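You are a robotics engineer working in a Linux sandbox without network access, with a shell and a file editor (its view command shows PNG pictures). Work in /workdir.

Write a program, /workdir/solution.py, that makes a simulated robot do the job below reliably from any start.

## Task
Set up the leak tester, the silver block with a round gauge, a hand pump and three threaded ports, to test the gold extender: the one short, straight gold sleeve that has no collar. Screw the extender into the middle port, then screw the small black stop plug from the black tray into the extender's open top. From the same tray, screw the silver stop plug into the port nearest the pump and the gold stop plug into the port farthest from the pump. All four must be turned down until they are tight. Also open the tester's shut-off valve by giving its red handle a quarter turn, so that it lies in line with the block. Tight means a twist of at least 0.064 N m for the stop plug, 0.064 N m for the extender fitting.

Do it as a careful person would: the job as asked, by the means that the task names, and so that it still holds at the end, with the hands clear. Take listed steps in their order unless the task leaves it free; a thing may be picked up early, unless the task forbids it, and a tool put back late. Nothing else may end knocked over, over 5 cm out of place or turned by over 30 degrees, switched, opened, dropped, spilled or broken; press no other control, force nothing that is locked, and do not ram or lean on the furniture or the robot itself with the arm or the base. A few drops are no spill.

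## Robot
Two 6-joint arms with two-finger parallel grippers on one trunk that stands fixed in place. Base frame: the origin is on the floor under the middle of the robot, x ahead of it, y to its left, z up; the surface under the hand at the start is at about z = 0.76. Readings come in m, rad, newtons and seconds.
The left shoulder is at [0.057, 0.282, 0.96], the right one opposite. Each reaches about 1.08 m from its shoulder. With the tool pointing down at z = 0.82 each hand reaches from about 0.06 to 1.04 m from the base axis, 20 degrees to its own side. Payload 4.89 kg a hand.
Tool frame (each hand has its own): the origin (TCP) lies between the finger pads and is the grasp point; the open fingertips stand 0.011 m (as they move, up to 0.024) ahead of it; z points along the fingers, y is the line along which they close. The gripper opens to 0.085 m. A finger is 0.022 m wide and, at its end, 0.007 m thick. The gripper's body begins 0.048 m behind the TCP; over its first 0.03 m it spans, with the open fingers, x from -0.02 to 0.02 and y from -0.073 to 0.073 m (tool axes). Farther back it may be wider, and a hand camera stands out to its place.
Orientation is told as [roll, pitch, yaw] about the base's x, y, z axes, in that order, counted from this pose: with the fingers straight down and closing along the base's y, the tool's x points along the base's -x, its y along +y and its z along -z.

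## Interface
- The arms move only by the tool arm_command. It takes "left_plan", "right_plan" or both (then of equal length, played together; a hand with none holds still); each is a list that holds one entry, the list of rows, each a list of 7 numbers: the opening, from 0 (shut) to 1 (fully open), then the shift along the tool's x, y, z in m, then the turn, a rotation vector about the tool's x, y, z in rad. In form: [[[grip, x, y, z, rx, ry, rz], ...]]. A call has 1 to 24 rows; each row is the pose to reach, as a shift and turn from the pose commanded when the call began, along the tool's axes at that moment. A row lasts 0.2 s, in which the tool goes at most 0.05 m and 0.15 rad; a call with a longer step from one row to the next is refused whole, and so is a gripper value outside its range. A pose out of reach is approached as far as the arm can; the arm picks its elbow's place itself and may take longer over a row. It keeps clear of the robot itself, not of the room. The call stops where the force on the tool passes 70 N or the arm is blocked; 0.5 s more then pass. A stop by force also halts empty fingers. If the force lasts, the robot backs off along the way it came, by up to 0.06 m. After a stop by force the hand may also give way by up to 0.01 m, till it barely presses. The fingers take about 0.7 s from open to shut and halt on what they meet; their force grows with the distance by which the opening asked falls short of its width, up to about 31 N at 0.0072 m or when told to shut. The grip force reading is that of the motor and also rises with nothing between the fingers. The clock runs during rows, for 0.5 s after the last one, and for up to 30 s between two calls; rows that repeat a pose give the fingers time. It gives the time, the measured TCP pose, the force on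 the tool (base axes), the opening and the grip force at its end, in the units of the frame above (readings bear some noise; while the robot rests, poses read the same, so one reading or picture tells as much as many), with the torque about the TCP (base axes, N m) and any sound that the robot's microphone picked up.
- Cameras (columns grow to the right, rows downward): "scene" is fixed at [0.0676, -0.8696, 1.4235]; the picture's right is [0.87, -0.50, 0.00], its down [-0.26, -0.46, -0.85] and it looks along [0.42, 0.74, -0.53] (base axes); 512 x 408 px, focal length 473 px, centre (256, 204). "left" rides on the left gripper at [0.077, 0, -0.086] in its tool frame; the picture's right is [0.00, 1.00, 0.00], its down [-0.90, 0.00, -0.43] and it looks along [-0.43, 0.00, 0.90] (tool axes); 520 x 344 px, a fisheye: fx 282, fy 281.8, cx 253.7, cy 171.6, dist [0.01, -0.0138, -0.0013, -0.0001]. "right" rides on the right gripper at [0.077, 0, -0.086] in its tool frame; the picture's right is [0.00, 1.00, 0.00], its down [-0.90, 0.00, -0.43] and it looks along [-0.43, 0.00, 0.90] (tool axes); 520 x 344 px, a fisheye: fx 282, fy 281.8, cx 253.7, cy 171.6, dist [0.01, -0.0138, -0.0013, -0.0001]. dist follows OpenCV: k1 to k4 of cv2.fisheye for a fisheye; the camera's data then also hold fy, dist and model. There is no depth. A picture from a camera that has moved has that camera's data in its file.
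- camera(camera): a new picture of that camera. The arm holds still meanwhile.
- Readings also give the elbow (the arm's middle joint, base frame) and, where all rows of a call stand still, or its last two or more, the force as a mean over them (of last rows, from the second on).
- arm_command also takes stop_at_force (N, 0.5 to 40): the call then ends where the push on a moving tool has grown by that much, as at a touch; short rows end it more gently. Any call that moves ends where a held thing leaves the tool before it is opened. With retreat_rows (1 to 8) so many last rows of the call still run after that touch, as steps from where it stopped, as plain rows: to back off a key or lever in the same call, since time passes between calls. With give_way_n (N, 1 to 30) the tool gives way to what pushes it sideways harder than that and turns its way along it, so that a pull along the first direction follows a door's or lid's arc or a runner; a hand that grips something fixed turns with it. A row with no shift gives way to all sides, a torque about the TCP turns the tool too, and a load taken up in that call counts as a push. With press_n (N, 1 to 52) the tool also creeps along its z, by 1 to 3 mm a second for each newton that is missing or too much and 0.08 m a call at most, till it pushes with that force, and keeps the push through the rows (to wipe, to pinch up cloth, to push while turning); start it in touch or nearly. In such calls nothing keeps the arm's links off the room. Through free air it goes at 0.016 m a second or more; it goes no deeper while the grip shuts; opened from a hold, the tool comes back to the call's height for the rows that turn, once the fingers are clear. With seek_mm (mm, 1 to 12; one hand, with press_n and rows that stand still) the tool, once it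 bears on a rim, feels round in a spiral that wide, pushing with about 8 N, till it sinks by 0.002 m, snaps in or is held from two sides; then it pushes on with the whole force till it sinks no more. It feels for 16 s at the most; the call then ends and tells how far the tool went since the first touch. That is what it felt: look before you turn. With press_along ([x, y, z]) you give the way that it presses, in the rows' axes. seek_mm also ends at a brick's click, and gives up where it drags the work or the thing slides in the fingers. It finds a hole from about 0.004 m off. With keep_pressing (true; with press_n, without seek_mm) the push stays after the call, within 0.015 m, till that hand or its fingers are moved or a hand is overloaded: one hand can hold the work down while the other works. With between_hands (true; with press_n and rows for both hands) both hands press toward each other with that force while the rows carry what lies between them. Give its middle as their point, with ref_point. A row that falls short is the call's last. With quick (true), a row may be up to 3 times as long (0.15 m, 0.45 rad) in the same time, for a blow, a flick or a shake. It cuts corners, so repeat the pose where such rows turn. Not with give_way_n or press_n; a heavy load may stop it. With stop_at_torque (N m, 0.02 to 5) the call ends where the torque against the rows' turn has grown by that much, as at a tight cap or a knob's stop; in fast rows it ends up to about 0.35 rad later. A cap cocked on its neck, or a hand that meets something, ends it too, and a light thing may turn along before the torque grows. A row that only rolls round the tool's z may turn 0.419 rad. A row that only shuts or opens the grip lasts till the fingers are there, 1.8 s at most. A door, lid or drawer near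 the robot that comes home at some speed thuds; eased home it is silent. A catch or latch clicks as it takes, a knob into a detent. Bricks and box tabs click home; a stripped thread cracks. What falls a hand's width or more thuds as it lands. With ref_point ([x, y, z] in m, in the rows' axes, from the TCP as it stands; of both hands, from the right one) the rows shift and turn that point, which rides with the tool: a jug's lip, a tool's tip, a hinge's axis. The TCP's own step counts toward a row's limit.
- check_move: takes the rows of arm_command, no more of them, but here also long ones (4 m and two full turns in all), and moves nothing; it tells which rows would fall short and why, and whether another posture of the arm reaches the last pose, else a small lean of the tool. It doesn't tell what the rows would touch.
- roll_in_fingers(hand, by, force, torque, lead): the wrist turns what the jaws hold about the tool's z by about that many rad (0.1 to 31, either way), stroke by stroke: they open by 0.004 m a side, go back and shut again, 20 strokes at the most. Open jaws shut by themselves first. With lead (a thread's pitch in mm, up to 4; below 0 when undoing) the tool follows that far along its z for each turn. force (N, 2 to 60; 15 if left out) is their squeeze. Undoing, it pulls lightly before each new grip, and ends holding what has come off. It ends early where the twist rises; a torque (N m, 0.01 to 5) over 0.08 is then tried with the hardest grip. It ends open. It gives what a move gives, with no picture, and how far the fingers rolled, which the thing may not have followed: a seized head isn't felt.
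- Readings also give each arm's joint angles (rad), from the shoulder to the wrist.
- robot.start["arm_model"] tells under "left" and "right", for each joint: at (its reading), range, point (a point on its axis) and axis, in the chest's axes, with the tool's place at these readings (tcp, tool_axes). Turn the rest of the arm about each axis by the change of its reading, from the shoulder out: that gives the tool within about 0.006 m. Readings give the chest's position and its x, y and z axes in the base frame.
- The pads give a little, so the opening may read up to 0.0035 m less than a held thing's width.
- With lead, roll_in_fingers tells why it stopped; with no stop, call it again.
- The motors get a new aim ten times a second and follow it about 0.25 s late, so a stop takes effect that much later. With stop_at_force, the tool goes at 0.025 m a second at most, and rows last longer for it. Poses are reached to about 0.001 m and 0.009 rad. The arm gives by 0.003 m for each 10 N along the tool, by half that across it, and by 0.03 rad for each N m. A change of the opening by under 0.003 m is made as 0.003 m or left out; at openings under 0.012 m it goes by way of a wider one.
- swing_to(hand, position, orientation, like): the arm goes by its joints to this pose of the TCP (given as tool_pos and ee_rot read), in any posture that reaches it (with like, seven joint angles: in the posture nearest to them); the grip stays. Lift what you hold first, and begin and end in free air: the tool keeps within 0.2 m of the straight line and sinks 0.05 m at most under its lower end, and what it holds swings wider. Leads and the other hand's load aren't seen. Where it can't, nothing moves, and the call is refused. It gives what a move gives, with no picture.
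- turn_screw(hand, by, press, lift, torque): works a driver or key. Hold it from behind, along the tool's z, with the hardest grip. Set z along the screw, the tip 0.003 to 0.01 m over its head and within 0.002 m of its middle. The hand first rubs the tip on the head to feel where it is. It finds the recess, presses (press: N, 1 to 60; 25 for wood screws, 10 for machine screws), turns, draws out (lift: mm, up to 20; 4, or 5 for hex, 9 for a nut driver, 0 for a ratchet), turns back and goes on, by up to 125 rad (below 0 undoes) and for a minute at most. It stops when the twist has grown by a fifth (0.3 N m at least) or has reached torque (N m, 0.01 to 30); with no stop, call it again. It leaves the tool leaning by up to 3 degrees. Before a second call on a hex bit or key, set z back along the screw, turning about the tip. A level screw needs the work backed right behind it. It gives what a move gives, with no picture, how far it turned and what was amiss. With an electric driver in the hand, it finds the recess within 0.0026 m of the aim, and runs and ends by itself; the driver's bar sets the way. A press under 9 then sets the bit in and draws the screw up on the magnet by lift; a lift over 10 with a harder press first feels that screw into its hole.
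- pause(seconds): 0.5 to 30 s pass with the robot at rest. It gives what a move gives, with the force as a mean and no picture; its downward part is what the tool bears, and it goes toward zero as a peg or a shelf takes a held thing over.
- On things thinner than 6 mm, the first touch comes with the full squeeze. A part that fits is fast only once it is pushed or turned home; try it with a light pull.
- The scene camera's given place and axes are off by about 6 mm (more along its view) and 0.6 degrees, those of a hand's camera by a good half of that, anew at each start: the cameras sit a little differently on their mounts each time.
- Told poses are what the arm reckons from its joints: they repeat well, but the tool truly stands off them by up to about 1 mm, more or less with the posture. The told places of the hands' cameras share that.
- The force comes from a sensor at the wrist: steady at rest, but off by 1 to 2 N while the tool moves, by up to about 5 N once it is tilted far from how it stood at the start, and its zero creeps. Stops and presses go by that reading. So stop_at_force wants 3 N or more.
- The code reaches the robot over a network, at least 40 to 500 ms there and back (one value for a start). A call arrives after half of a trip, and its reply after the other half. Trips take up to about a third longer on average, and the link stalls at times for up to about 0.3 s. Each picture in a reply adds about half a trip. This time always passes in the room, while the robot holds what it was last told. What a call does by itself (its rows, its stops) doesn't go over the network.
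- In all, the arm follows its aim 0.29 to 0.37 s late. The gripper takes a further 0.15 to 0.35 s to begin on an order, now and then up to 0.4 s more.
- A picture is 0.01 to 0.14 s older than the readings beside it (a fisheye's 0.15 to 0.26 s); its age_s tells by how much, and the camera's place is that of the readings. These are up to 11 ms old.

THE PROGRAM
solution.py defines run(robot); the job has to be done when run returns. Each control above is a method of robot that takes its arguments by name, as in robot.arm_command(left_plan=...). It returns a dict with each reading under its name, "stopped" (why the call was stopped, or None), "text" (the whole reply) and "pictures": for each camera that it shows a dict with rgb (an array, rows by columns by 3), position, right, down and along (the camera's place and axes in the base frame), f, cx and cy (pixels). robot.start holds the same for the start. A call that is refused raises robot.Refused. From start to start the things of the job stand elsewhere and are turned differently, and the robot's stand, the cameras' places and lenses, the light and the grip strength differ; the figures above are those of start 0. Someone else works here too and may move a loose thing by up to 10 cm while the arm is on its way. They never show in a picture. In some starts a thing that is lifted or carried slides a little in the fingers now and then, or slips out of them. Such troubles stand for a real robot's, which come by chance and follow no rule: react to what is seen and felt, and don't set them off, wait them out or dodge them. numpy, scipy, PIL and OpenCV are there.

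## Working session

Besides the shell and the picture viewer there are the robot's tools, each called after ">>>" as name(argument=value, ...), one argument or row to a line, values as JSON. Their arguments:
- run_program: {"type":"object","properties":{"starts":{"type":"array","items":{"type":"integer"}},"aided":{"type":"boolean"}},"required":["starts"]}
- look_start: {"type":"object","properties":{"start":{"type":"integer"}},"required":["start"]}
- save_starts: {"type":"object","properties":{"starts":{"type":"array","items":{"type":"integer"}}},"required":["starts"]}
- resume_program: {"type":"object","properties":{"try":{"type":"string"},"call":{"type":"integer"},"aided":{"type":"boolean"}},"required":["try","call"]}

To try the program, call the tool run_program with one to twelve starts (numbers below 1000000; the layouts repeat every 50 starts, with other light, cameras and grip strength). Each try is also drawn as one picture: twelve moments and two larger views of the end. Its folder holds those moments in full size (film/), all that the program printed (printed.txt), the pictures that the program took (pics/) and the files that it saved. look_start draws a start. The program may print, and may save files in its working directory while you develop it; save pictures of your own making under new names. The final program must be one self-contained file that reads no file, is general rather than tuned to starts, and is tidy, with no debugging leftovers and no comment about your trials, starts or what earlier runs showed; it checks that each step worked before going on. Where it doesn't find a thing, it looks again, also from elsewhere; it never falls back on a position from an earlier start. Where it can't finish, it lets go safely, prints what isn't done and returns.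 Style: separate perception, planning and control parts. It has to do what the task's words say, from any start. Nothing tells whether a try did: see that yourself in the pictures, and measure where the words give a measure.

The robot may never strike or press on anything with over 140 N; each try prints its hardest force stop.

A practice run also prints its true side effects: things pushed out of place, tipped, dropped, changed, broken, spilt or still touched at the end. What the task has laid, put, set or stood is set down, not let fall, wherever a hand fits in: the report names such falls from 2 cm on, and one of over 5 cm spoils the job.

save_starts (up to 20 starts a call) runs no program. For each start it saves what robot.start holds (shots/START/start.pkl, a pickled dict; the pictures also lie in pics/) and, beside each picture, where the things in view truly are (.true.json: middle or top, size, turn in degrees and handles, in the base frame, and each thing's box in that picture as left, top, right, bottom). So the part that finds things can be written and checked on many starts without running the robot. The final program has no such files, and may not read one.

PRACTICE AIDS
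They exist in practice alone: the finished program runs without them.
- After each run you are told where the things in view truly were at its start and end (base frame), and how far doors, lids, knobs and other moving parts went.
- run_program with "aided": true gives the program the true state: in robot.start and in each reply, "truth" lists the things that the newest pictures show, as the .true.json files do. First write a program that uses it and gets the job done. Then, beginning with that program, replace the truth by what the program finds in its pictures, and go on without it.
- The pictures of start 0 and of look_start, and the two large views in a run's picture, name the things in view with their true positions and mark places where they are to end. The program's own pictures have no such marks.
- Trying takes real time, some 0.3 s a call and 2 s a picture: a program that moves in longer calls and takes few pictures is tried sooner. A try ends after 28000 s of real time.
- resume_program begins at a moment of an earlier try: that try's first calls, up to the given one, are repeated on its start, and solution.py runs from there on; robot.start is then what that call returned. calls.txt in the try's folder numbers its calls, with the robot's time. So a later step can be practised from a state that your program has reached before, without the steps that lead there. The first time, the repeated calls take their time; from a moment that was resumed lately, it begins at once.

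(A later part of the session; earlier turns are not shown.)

```bash
cd /workdir && ls && ls runs | tail -30 && wc -l dev/sol.py && sed -n 1,480p dev/sol.py
```

```text
dev
pics
runs
shots
solution.py
start0
tl.py
v
005_start1
006_start1
007_start1
008_start1
009_start1
010_start1
011_start0
011_start15
011_start25
011_start9
012_start11
012_start20
012_start27
012_start29
012_start32
012_start35
012_start39
012_start6
013_start0
013_start1
013_start20
013_start9
014_start1
014_start11
014_start15
014_start2
014_start20
014_start25
014_start6
014_start9
1103 dev/sol.py
"""Sets up the leak tester: screws in the extender and three stop plugs, then opens the valve.

The file has five parts: the shapes of the things, perception, planning, control and the job.
Lengths are in metres and angles in radians, in the robot's base frame unless said otherwise.
"""
from dataclasses import dataclass

import cv2
import numpy as np
from scipy.optimize import least_squares
from scipy.spatial.transform import Rotation


class Trouble(Exception):
    """A step did not work."""


# ======================================================================================
# Shapes
# ======================================================================================

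UP = np.array([0.0, 0.0, 1.0])
TABLE = 0.76


@dataclass(frozen=True)
class Part:
    """A threaded part. Its place is the middle of its top."""
    name: str
    height: float
    hold: float  # the fingertips take it this far below its top


EXTENDER = Part("gold extender", 0.020, 0.010)
BLACK_PLUG = Part("black stop plug", 0.011, 0.0075)
SILVER_PLUG = Part("silver stop plug", 0.011, 0.0075)
GOLD_PLUG = Part("gold stop plug", 0.011, 0.0075)
PART_RADIUS = 0.0088
THREAD_LENGTH = 0.005
THREAD_TURN = 6 * np.pi

# The tester's frame lies in the middle port, with x toward the gauge and y toward the pump.
PLATE_TOP, BACK_TOP, BLOCK_TOP, PORT_TOP = TABLE + np.array([0.006, 0.024, 0.032, 0.041])
FAR_PORT, MIDDLE_PORT, PUMP_PORT = PORTS = (-0.046, 0.0, 0.046)
PLATE_MIDDLE, PLATE_HALF = np.array([0.019, 0.040]), np.array([0.055, 0.123])
PUMP = (0.038, 0.118, TABLE + 0.05)
VALVE = np.array([0.038, 0.080, TABLE + 0.054])

TRAY_HALF = np.array([0.038, 0.064])
TRAY_WALL = 0.0025
TRAY_FLOOR, TRAY_RIM = TABLE + 0.004, TABLE + 0.014

FINGER_HALF_WIDTH, FINGER_THICKNESS = 0.011, 0.0075
FULL_OPENING = 0.085
FINGERTIP = 0.0235  # ahead of the TCP while the fingers are nearly shut


def turned(yaw):
    return np.array([[np.cos(yaw), -np.sin(yaw)], [np.sin(yaw), np.cos(yaw)]])


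def apart(a, b):
    """The level distance between points."""
    return np.linalg.norm(np.asarray(a)[..., :2] - np.asarray(b)[..., :2], axis=-1)


def outline(half, z, count):
    """Points along the four sides of a level rectangle."""
    steps = np.linspace(-0.85, 0.85, count)
    return ([(s * half[0], t * half[1], z) for s in (-1, 1) for t in steps]
            + [(t * half[0], s * half[1], z) for s in (-1, 1) for t in steps])


def circle(centre, radius, count):
    angles = np.arange(count) * 2 * np.pi / count
    return centre + radius * np.stack([np.cos(angles), np.sin(angles), 0 * angles], -1)


@dataclass
class Frame:
    """Where a thing stands on the table and how it is turned."""
    xy: np.ndarray
    yaw: float

    def at(self, x, y, z):
        return np.array([*(self.xy + turned(self.yaw) @ (x, y)), z])

    def local(self, points):
        return (np.asarray(points)[..., :2] - self.xy) @ turned(self.yaw)


# ======================================================================================
# Perception
# ======================================================================================

class View:
    """A picture from a hand's fisheye camera, with the geometry to measure in it."""

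    def __init__(self, picture, tcp, tool, opening, mount):
        self.rgb = np.asarray(picture["rgb"], np.float32)
        u, _, vt = np.linalg.svd(np.stack([picture[k] for k in ("right", "down", "along")], 1))
        self.told_axes, self.told_eye = u @ vt, np.array(picture["position"], float)
        self.focal = np.array([picture["f"], picture["fy"]])
        self.middle = np.array([picture["cx"], picture["cy"]])
        self.bend = np.array([*picture["dist"][::-1], 1.0])
        self.tcp = np.array(tcp)
        self.remount(mount)
        self.clear = self._past_the_gripper(tool, opening)

    def remount(self, mount):
        """Corrects the told camera pose by a shift and a turn along the camera's axes."""
        self.eye = self.told_eye + self.told_axes @ mount[:3]
        self.axes = self.told_axes @ Rotation.from_rotvec(mount[3:]).as_matrix()

    def project(self, points):
        c = (np.asarray(points) - self.eye) @ self.axes
        side = np.hypot(c[..., 0], c[..., 1]) + 1e-12
        angle = np.arctan2(side, c[..., 2])
        scale = angle * np.polyval(self.bend, angle ** 2) / side
        return c[..., :2] * scale[..., None] * self.focal + self.middle

    def on_plane(self, pixels, z):
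        m = (np.asarray(pixels, float) - self.middle) / self.focal
        angle = bent = np.linalg.norm(m, axis=-1, keepdims=True) + 1e-12
        for _ in range(5):
            angle = bent / np.polyval(self.bend, angle ** 2)
        ray = np.concatenate([m * np.sin(angle) / bent, np.cos(angle)], -1) @ self.axes.T
        return self.eye + ray * (z - self.eye[2]) / ray[..., 2:]

    def sample(self, points, image=None):
        """What the picture shows at a 2D array of points, and which of them are in view."""
        pixels = self.project(points).astype(np.float32)
        values = cv2.remap(self.rgb if image is None else image, pixels, None, cv2.INTER_LINEAR,
                           borderMode=cv2.BORDER_REPLICATE)
        return values, cv2.remap(self.clear, pixels, None, cv2.INTER_LINEAR) == 255

    def _past_the_gripper(self, tool, opening):
        """The mask of the pixels that the gripper does not cover."""
        pad = opening / 2 - 0.004
        tip = np.interp(opening, (0.04, FULL_OPENING), (FINGERTIP, 0.011)) + 0.003
        finger = ((pad, tip), (pad + 0.016, tip), (pad, -0.025), (pad + 0.024, -0.025))
        links = ((pad, -0.02), (pad + 0.04, -0.02), (0.008, -0.07), (0.075, -0.07))
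        body = ((0.0, -0.052), (0.06, -0.052), (0.0, -0.08), (0.06, -0.08))
        mask = np.full(self.rgb.shape[:2], 255, np.uint8)
        for half, corners in ((0.014, finger), (0.02, links), (0.02, body)):
            for side in (-1, 1):
                box = np.array([(x, side * y, z) for x in (-half, half) for y, z in corners])
                pixels = self.project(self.tcp + box @ tool.T).astype(np.int32)
                cv2.fillConvexPoly(mask, cv2.convexHull(pixels), 0)
        return mask


class Grid:
    """A level lattice of points; rows run along x and columns along y."""

    def __init__(self, centre, half, step):
        cells = np.round(np.broadcast_to(half, 2) / step).astype(int)
        self.xy = centre[:2] + step * (np.stack(np.indices(2 * cells + 1), -1) - cells)

    def at(self, z):
        return np.dstack([self.xy, np.full(self.xy.shape[:2], z)])

    def peaks(self, score, least, span):
        """The local maxima of a score over the lattice as (score, xy), best first."""
        score = score.astype(np.float32)
        tops = (score > least) & (score == cv2.dilate(score, np.ones((span, span))))
        return sorted(zip(score[tops], self.xy[tops]), key=lambda peak: -peak[0])


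def blur(image, sigma):
    return cv2.GaussianBlur(np.asarray(image, np.float32), (0, 0), sigma)


def slope(image):
    return np.hypot(*np.gradient(image))


def lightness(rgb):
    return np.log(rgb.mean(-1) + 10)


def redness(rgb):
    return np.log((rgb[..., 0] + 6) / (rgb[..., 1:].mean(-1) + 6))


def goldness(rgb):
    return np.log((rgb[..., 1] + 8) / (rgb[..., 2] + 8))


# --- The camera's seat on the hand ----------------------------------------------------

MOUNT_SPREAD = np.array([0.004, 0.004, 0.008, 0.006, 0.006, 0.006])


def wood_grain(view, grid):
    rgb, seen = view.sample(grid.at(TABLE))
    grain = blur(lightness(rgb), 1.3) - blur(lightness(rgb), 6)
    return grain / (np.sqrt(blur(grain ** 2, 8)) + 0.003) * seen, seen


def match_grain(first, second, reach, patch=18):
    """Pairs of lattice cells that show the same piece of grain in two top views."""
    (a, seen_a), (b, seen_b) = first, second
    wide, both, pairs = patch + reach, seen_a & seen_b, []
    for i in range(wide, a.shape[0] - wide, patch):
        for j in range(wide, a.shape[1] - wide, patch):
            piece = np.s_[i - patch:i + patch + 1, j - patch:j + patch + 1]
            if not both[piece].all():
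                continue
            fit = cv2.matchTemplate(b[i - wide:i + wide + 1, j - wide:j + wide + 1], a[piece],
                                    cv2.TM_CCOEFF_NORMED)
            u, v = np.unravel_index(fit.argmax(), fit.shape)
            if fit[u, v] > 0.35 and min(u, v) > 0 and max(u, v) < 2 * reach:
                cut = np.array([fit[u - 1:u + 2, v], fit[u, v - 1:v + 2]])
                fine = (cut @ (-0.5, 0, 0.5)) / (cut @ (-1, 2, -1) + 1e-9)
                pairs.append([(i, j), fine + (i + u - reach, j + v - reach)])
    return np.reshape(pairs, (-1, 2, 2))


def fit_mount(views, centre):
    """The camera correction with which all views show the table's grain in one place, or None."""
    def misfit(x):
        for view in views:
            view.remount(x * MOUNT_SPREAD)
        return np.concatenate([b.project(a.on_plane(in_a, TABLE)) - in_b
                               for a, b, in_a, in_b in pairs])

    x = np.zeros(6)
    for step, reach, noise in ((0.0012, 20, 2.0), (0.0007, 8, 0.8), (0.0007, 4, 0.5)):
        grid = Grid(centre, 0.16, step)
        grains, pairs = [wood_grain(view, grid) for view in views], []
        for i, j in zip(*np.triu_indices(len(views), 1)):
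            xy = grid.xy[0, 0] + step * match_grain(grains[i], grains[j], reach)
            points = np.insert(xy, 2, TABLE, axis=-1)
            a, b = views[i], views[j]
            pairs.append((a, b, a.project(points[:, 0]), b.project(points[:, 1])))
        for scale in noise * np.array([4, 2, 1, 1, 1]):
            weight = 1 / (scale + (misfit(x) ** 2).sum(1, keepdims=True) / (4 * scale))
            x = least_squares(lambda x: np.append(weight * misfit(x), 3 * x), x, method="lm",
                              max_nfev=20).x
        agree = np.linalg.norm(misfit(x), axis=1) < 1.0
    return x * MOUNT_SPREAD if agree.sum() > max(60, 0.4 * len(agree)) else None


# --- Outlines: the tester and the tray ------------------------------------------------

def match_stencils(view, stencils, centre, half, step, yaws):
    """The best (score, Frame) for a list of stencils (image, high points, low points, floor).

    A stencil scores by how clearly its image is higher at its high points than at its low ones.
    """
    size = max(np.hypot(*p[:2]) for _, high, low, _ in stencils for p in high + low)
    margin = int(size / step) + 2
    grid = Grid(centre, np.add(half, margin * step), step)
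    rows, columns = np.subtract(grid.xy.shape[:2], 2 * margin)
    layers = {}
    for k, (image, high, low, _) in enumerate(stencils):
        for z in {p[2] for p in high + low}:
            value, seen = view.sample(grid.at(z), image.astype(np.float32))
            layers[k, z] = np.stack([seen, value * seen, value ** 2 * seen]).astype(np.float32)

    def moments(k, points, yaw):
        cells = np.round(np.array(points)[:, :2] @ turned(yaw).T / step).astype(int) + margin
        count, total, squares = sum(layers[k, p[2]][:, i:i + rows, j:j + columns]
                                    for p, (i, j) in zip(points, cells))
        mean = total / (count + 1e-6)
        return count > 0.7 * len(points), mean, np.abs(squares / (count + 1e-6) - mean ** 2)

    best = (0.0, Frame(centre[:2], 0.0))
    for yaw in yaws:
        score = 1.0
        for k, (_, high, low, floor) in enumerate(stencils):
            (seen1, mean1, var1), (seen0, mean0, var0) = moments(k, high, yaw), moments(k, low, yaw)
            score *= (seen1 & seen0) * np.maximum(mean1 - mean0, 0) / (np.sqrt(var1 + var0) + floor)
        i, j = np.unravel_index(score.argmax(), score.shape)
        if score[i, j] > best[0]:
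            best = (score[i, j], Frame(grid.xy[i + margin, j + margin], yaw))
    return best[0] ** (1 / len(stencils)), best[1]


def spot_tester(view):
    """The rough Frame of a bright block on a dark grey plate, or None."""
    block = ([(x, y, BLOCK_TOP) for x in (-0.012, 0, 0.012) for y in (-0.063, -0.023, 0.023, 0.063)]
             + [(x, y, BACK_TOP) for x in (0.024, 0.048) for y in (0.045, 0.06, 0.097)])
    plate = ([(-0.029, y, PLATE_TOP) for y in np.arange(-0.065, 0.15, 0.021)]
             + [(0.002, y, PLATE_TOP) for y in (0.09, 0.12, 0.15)] + [(0.03, 0.154, PLATE_TOP)])
    beside = [(x, -0.082, BLOCK_TOP) for x in (-0.01, 0.01)]
    wood = [(-0.048, y, TABLE) for y in np.arange(-0.065, 0.15, 0.03)]
    rgb = blur(view.rgb, 1.0)
    stencils = [(lightness(rgb), block, plate + beside, 0.1), (redness(rgb), wood, plate + block, 0.05)]
    score, tester = match_stencils(view, stencils, view.tcp + (0.08, 0, 0), (0.28, 0.32), 0.004,
                                   np.radians(np.arange(-180, 180, 5)))
    return tester if score > 1.8 else None


def shows_pump(view, tester):
    """Whether the blue barrel of the pump stands at the expected end of the tester."""
    rgb, seen = view.sample(Grid(tester.at(*PUMP), 0.012, 0.002).at(PUMP[2]))
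    return np.mean(seen & (redness(rgb) < -0.25)) > 0.15


def unlike_tray(view):
    """An image that is low on dark grey and high on wood and on bright things."""
    rgb = blur(view.rgb, 1.0)
    light, red = lightness(rgb), redness(rgb)
    return np.minimum(red + np.maximum(0, light - np.median(light) - 0.6),
                      np.percentile(red[view.clear > 0], 60))


def spot_tray(view):
    """The rough Frame of the black tray, or None."""
    z = (TABLE + TRAY_RIM) / 2
    inside = outline(TRAY_HALF - 0.005, z, 5) + [(0, y, z) for y in (-0.015, 0, 0.015)]
    stencil = (unlike_tray(view), outline(TRAY_HALF + 0.009, z, 5), inside, 0.05)
    score, tray = match_stencils(view, [stencil], view.tcp, (0.2, 0.3), 0.004,
                                 np.radians(np.arange(-90, 90, 6)))
    return tray if score > 1.2 else None


def measure_tray(view, rough):
    outside, inside = ([p for z in (TABLE, TRAY_RIM) for p in outline(TRAY_HALF + gap, z, 15)]
                       for gap in (0.0015, -0.0015))
    return match_stencils(view, [(unlike_tray(view), outside, inside, 1.0)], rough.xy, 0.012, 0.0005,
                          rough.yaw + np.radians(np.arange(-8, 9)))[1]


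# --- Round things: ports, plugs and the extender --------------------------------------

@dataclass(frozen=True)
class RoundLook:
    """How a round thing looks from above."""
    shade: callable  # the grey value in which its rims show best
    rims: tuple  # (radius, weight); the weight is positive where the outside is the brighter
    faint: float  # a slope of the shade, per mm, that counts as half an edge


def shine(rgb):
    return np.sqrt(rgb[..., :2].mean(-1)) / 5


OPEN_PORT = RoundLook(lambda rgb: np.log(rgb[..., 2] + 20), ((0.0058, 1), (0.0103, -0.5)), 0.05)
SLEEVE = RoundLook(shine, ((0.0087, -1), (0.0054, 0.4)), 0.1)
BRIGHT_HEAD = RoundLook(shine, ((0.009, -1), (0.0028, 0.15)), 0.1)
HEX_SOCKET = RoundLook(lightness, ((0.0027, 1),), 0.06)


def ring_kernel(radius, width, step):
    """Weights along a ring, and the same times the two parts of the outward direction."""
    n = int((radius + 3 * width) / step) + 1
    x, y = np.mgrid[-n:n + 1, -n:n + 1] * step
    r = np.hypot(x, y) + 1e-9
    weight = np.exp(-0.5 * ((r - radius) / width) ** 2)
    weight /= weight.sum()
    return weight, weight * x / r, weight * y / r


def round_things(view, look, centre, half, least):
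    """The places of the things with that look around a centre and at its height, best first."""
    step = 0.00025 if half < 0.02 else 0.0005
    grid = Grid(centre, half + 0.013, step)
    rgb, seen = view.sample(grid.at(centre[2]))
    gx, gy = np.gradient(blur(look.shade(rgb), 0.0006 / step), step * 1000)
    size, score = np.hypot(gx, gy) + look.faint, 0
    for radius, weight in look.rims:
        _, kx, ky = ring_kernel(radius, 0.0004, step)
        score += weight * (cv2.filter2D(gx / size, -1, kx) + cv2.filter2D(gy / size, -1, ky))
    score *= seen & (np.abs(grid.xy - centre[:2]).max(-1) <= half)
    peaks = grid.peaks(score, least * sum(abs(w) for _, w in look.rims), int(0.016 / step))
    return [np.append(xy, centre[2]) for _, xy in peaks]


def zones(view, centre):
    """Colours by sector round a part: in its socket, in its bore, on its rim and beside it."""
    bands = ((0.0006, 0.0016), (0.0039, 0.0044), (0.0065, 0.0072), (0.0105, 0.0115))
    rgb = view.sample(np.array([circle(centre, r, 64) for band in bands for r in band]))[0]
    return rgb.reshape(4, 2, 16, 4, 3).mean((1, 3))


def measure_tester(view, rough, open_ports, slack):
    """The tester's Frame as its open ports give it, or None if one of them is not seen."""
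    found = [round_things(view, OPEN_PORT, rough.at(0, y, PORT_TOP), slack, 0.45) for y in open_ports]
    if not all(found):
        return None
    holes, yaw = np.array([places[0] for places in found]), rough.yaw
    if len(holes) > 1:
        row = holes[-1] - holes[0]
        yaw = np.arctan2(-row[0], row[1])
    origins = holes[:, :2] - np.outer(open_ports, turned(yaw)[:, 1])
    return Frame(origins.mean(0), yaw) if apart(origins, origins.mean(0)).max() < slack / 3 else None


def gold_spots(view):
    """Small gold things that stand by themselves in a view from high up, as (score, xy)."""
    step = 0.001
    grid = Grid(view.tcp + (0.05, 0, 0), (0.24, 0.28), step)
    gold, seen = view.sample(grid.at(TABLE + EXTENDER.height), view.rgb @ np.float32([-0.5, 1.5, -1]))
    gold = np.clip(gold, 0, 50)
    on_rim = cv2.filter2D(gold, -1, ring_kernel(0.007, 0.001, step)[0])
    beside = cv2.dilate(blur(gold, 1.5), np.uint8(ring_kernel(0.0145, 0.0006, step)[0] > 0.004))
    return grid.peaks((on_rim - beside) * cv2.erode(np.uint8(seen), np.ones((11, 11))), 4, 25)


def find_extender(view, near, slack):
    """The place of a gold sleeve with a wide bore and nothing attached to it, or None."""
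    for place in round_things(view, SLEEVE, near, slack, 0.6):
        colours = zones(view, place)
        _, bore, rim, beside = lightness(colours)
        if (goldness(colours[:3].mean(1)).max() > 0.3 and np.median(rim) - np.sort(bore)[3] > 0.6
                and np.sort(rim - beside)[1] > 0.5):
            return place
    return None


def find_plugs(view, tray):
    """The places of the stop plugs that stand in the tray, by Part."""
    def in_tray(places):
        return [p for p in places if (np.abs(tray.local(p)) < TRAY_HALF - PART_RADIUS).all()]

    centre, plugs = tray.at(0, 0, TRAY_FLOOR + GOLD_PLUG.height), {}
    spread = np.array([[tray.at(*p) for p in outline(TRAY_HALF * k, TRAY_FLOOR, 9)] for k in (0.3, 0.6)])
    rgb, seen = view.sample(spread)
    if not seen.any():
        return plugs
    floor = np.median(rgb[seen], 0)

    bright = in_tray(round_things(view, BRIGHT_HEAD, centre, TRAY_HALF[1], 0.55))[:2]
    tints = [goldness(zones(view, p)[:3].mean(1)).max() - goldness(floor) for p in bright]
    divide = np.mean(tints) if len(bright) == 2 else 0.19
    for place, tint in zip(bright, tints):
        plugs[GOLD_PLUG if tint > divide else SILVER_PLUG] = place

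    clearest = 1.5
    for place in in_tray(round_things(view, HEX_SOCKET, centre, TRAY_HALF[1], 0.5)):
        socket, inner, outer, _ = lightness(zones(view, place))
        head = (inner + outer) / 2
        contrast = (np.sort(head)[1] - socket.mean()) / (head.std() + 0.04)
        if head.mean() < lightness(floor) - 0.2 and contrast > clearest:
            plugs[BLACK_PLUG], clearest = place, contrast
    return plugs


def pinpoint(view, part, near):
    """The exact place of a part that should stand within a few mm of a point, or None."""
    look = {EXTENDER: SLEEVE, BLACK_PLUG: HEX_SOCKET}.get(part, BRIGHT_HEAD)
    return next(iter(round_things(view, look, near, 0.003, 0.45)), None)


# --- Free room and the valve ----------------------------------------------------------

def things_beside(views, place):
    """Points round a part on the table at which something other than wood is seen."""
    grid = Grid(place, 0.04, 0.001)
    away, votes = apart(grid.xy, place), []
    for view in views:
        rgb, seen = view.sample(grid.at(TABLE + 0.015))
        light, red = lightness(blur(rgb, 0.8)), redness(blur(rgb, 1.3))
        wood = (away > 0.012) & (away < 0.022)
        wood_light, wood_red = np.median(light[wood]), np.median(red[wood])
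        odd = np.maximum.reduce([(wood_red - red) / (0.3 * wood_red + 0.03),
                                 (light - wood_light) / 0.35, slope(light) / 0.12])
        votes.append(np.clip(odd - 1, 0, 1) * seen)
    taken = np.uint8((np.mean(votes, 0) > 0.6) & (away > 0.0125))
    return grid.xy[cv2.morphologyEx(taken, cv2.MORPH_OPEN, np.ones((3, 3))) > 0]


def bare_room(view):
    """Points on the table, and for each the radius of plain, empty surface round it."""
    step = 0.002
    grid = Grid(view.tcp, (0.16, 0.3), step)
    rgb, seen = view.sample(grid.at(TABLE), blur(view.rgb, 1.0))
    plain = (slope(blur(lightness(rgb), 1.0)) < 0.08) & (slope(blur(redness(rgb), 1.5)) < 0.055)
    room = cv2.distanceTransform(np.pad(np.uint8(plain & seen), 1), cv2.DIST_L2, 5)[1:-1, 1:-1]
    return grid.xy.reshape(-1, 2), room.ravel() * step


def handle_angle(view, tester):
    """How far the valve's red handle is from lying in line with the block, or None if unseen."""
    top = tester.at(*VALVE) + 0.002 * UP
    red = redness(view.rgb) - 1.5 * np.maximum(goldness(view.rgb), 0)
    angles = np.radians(np.arange(-45, 135, 2))
```

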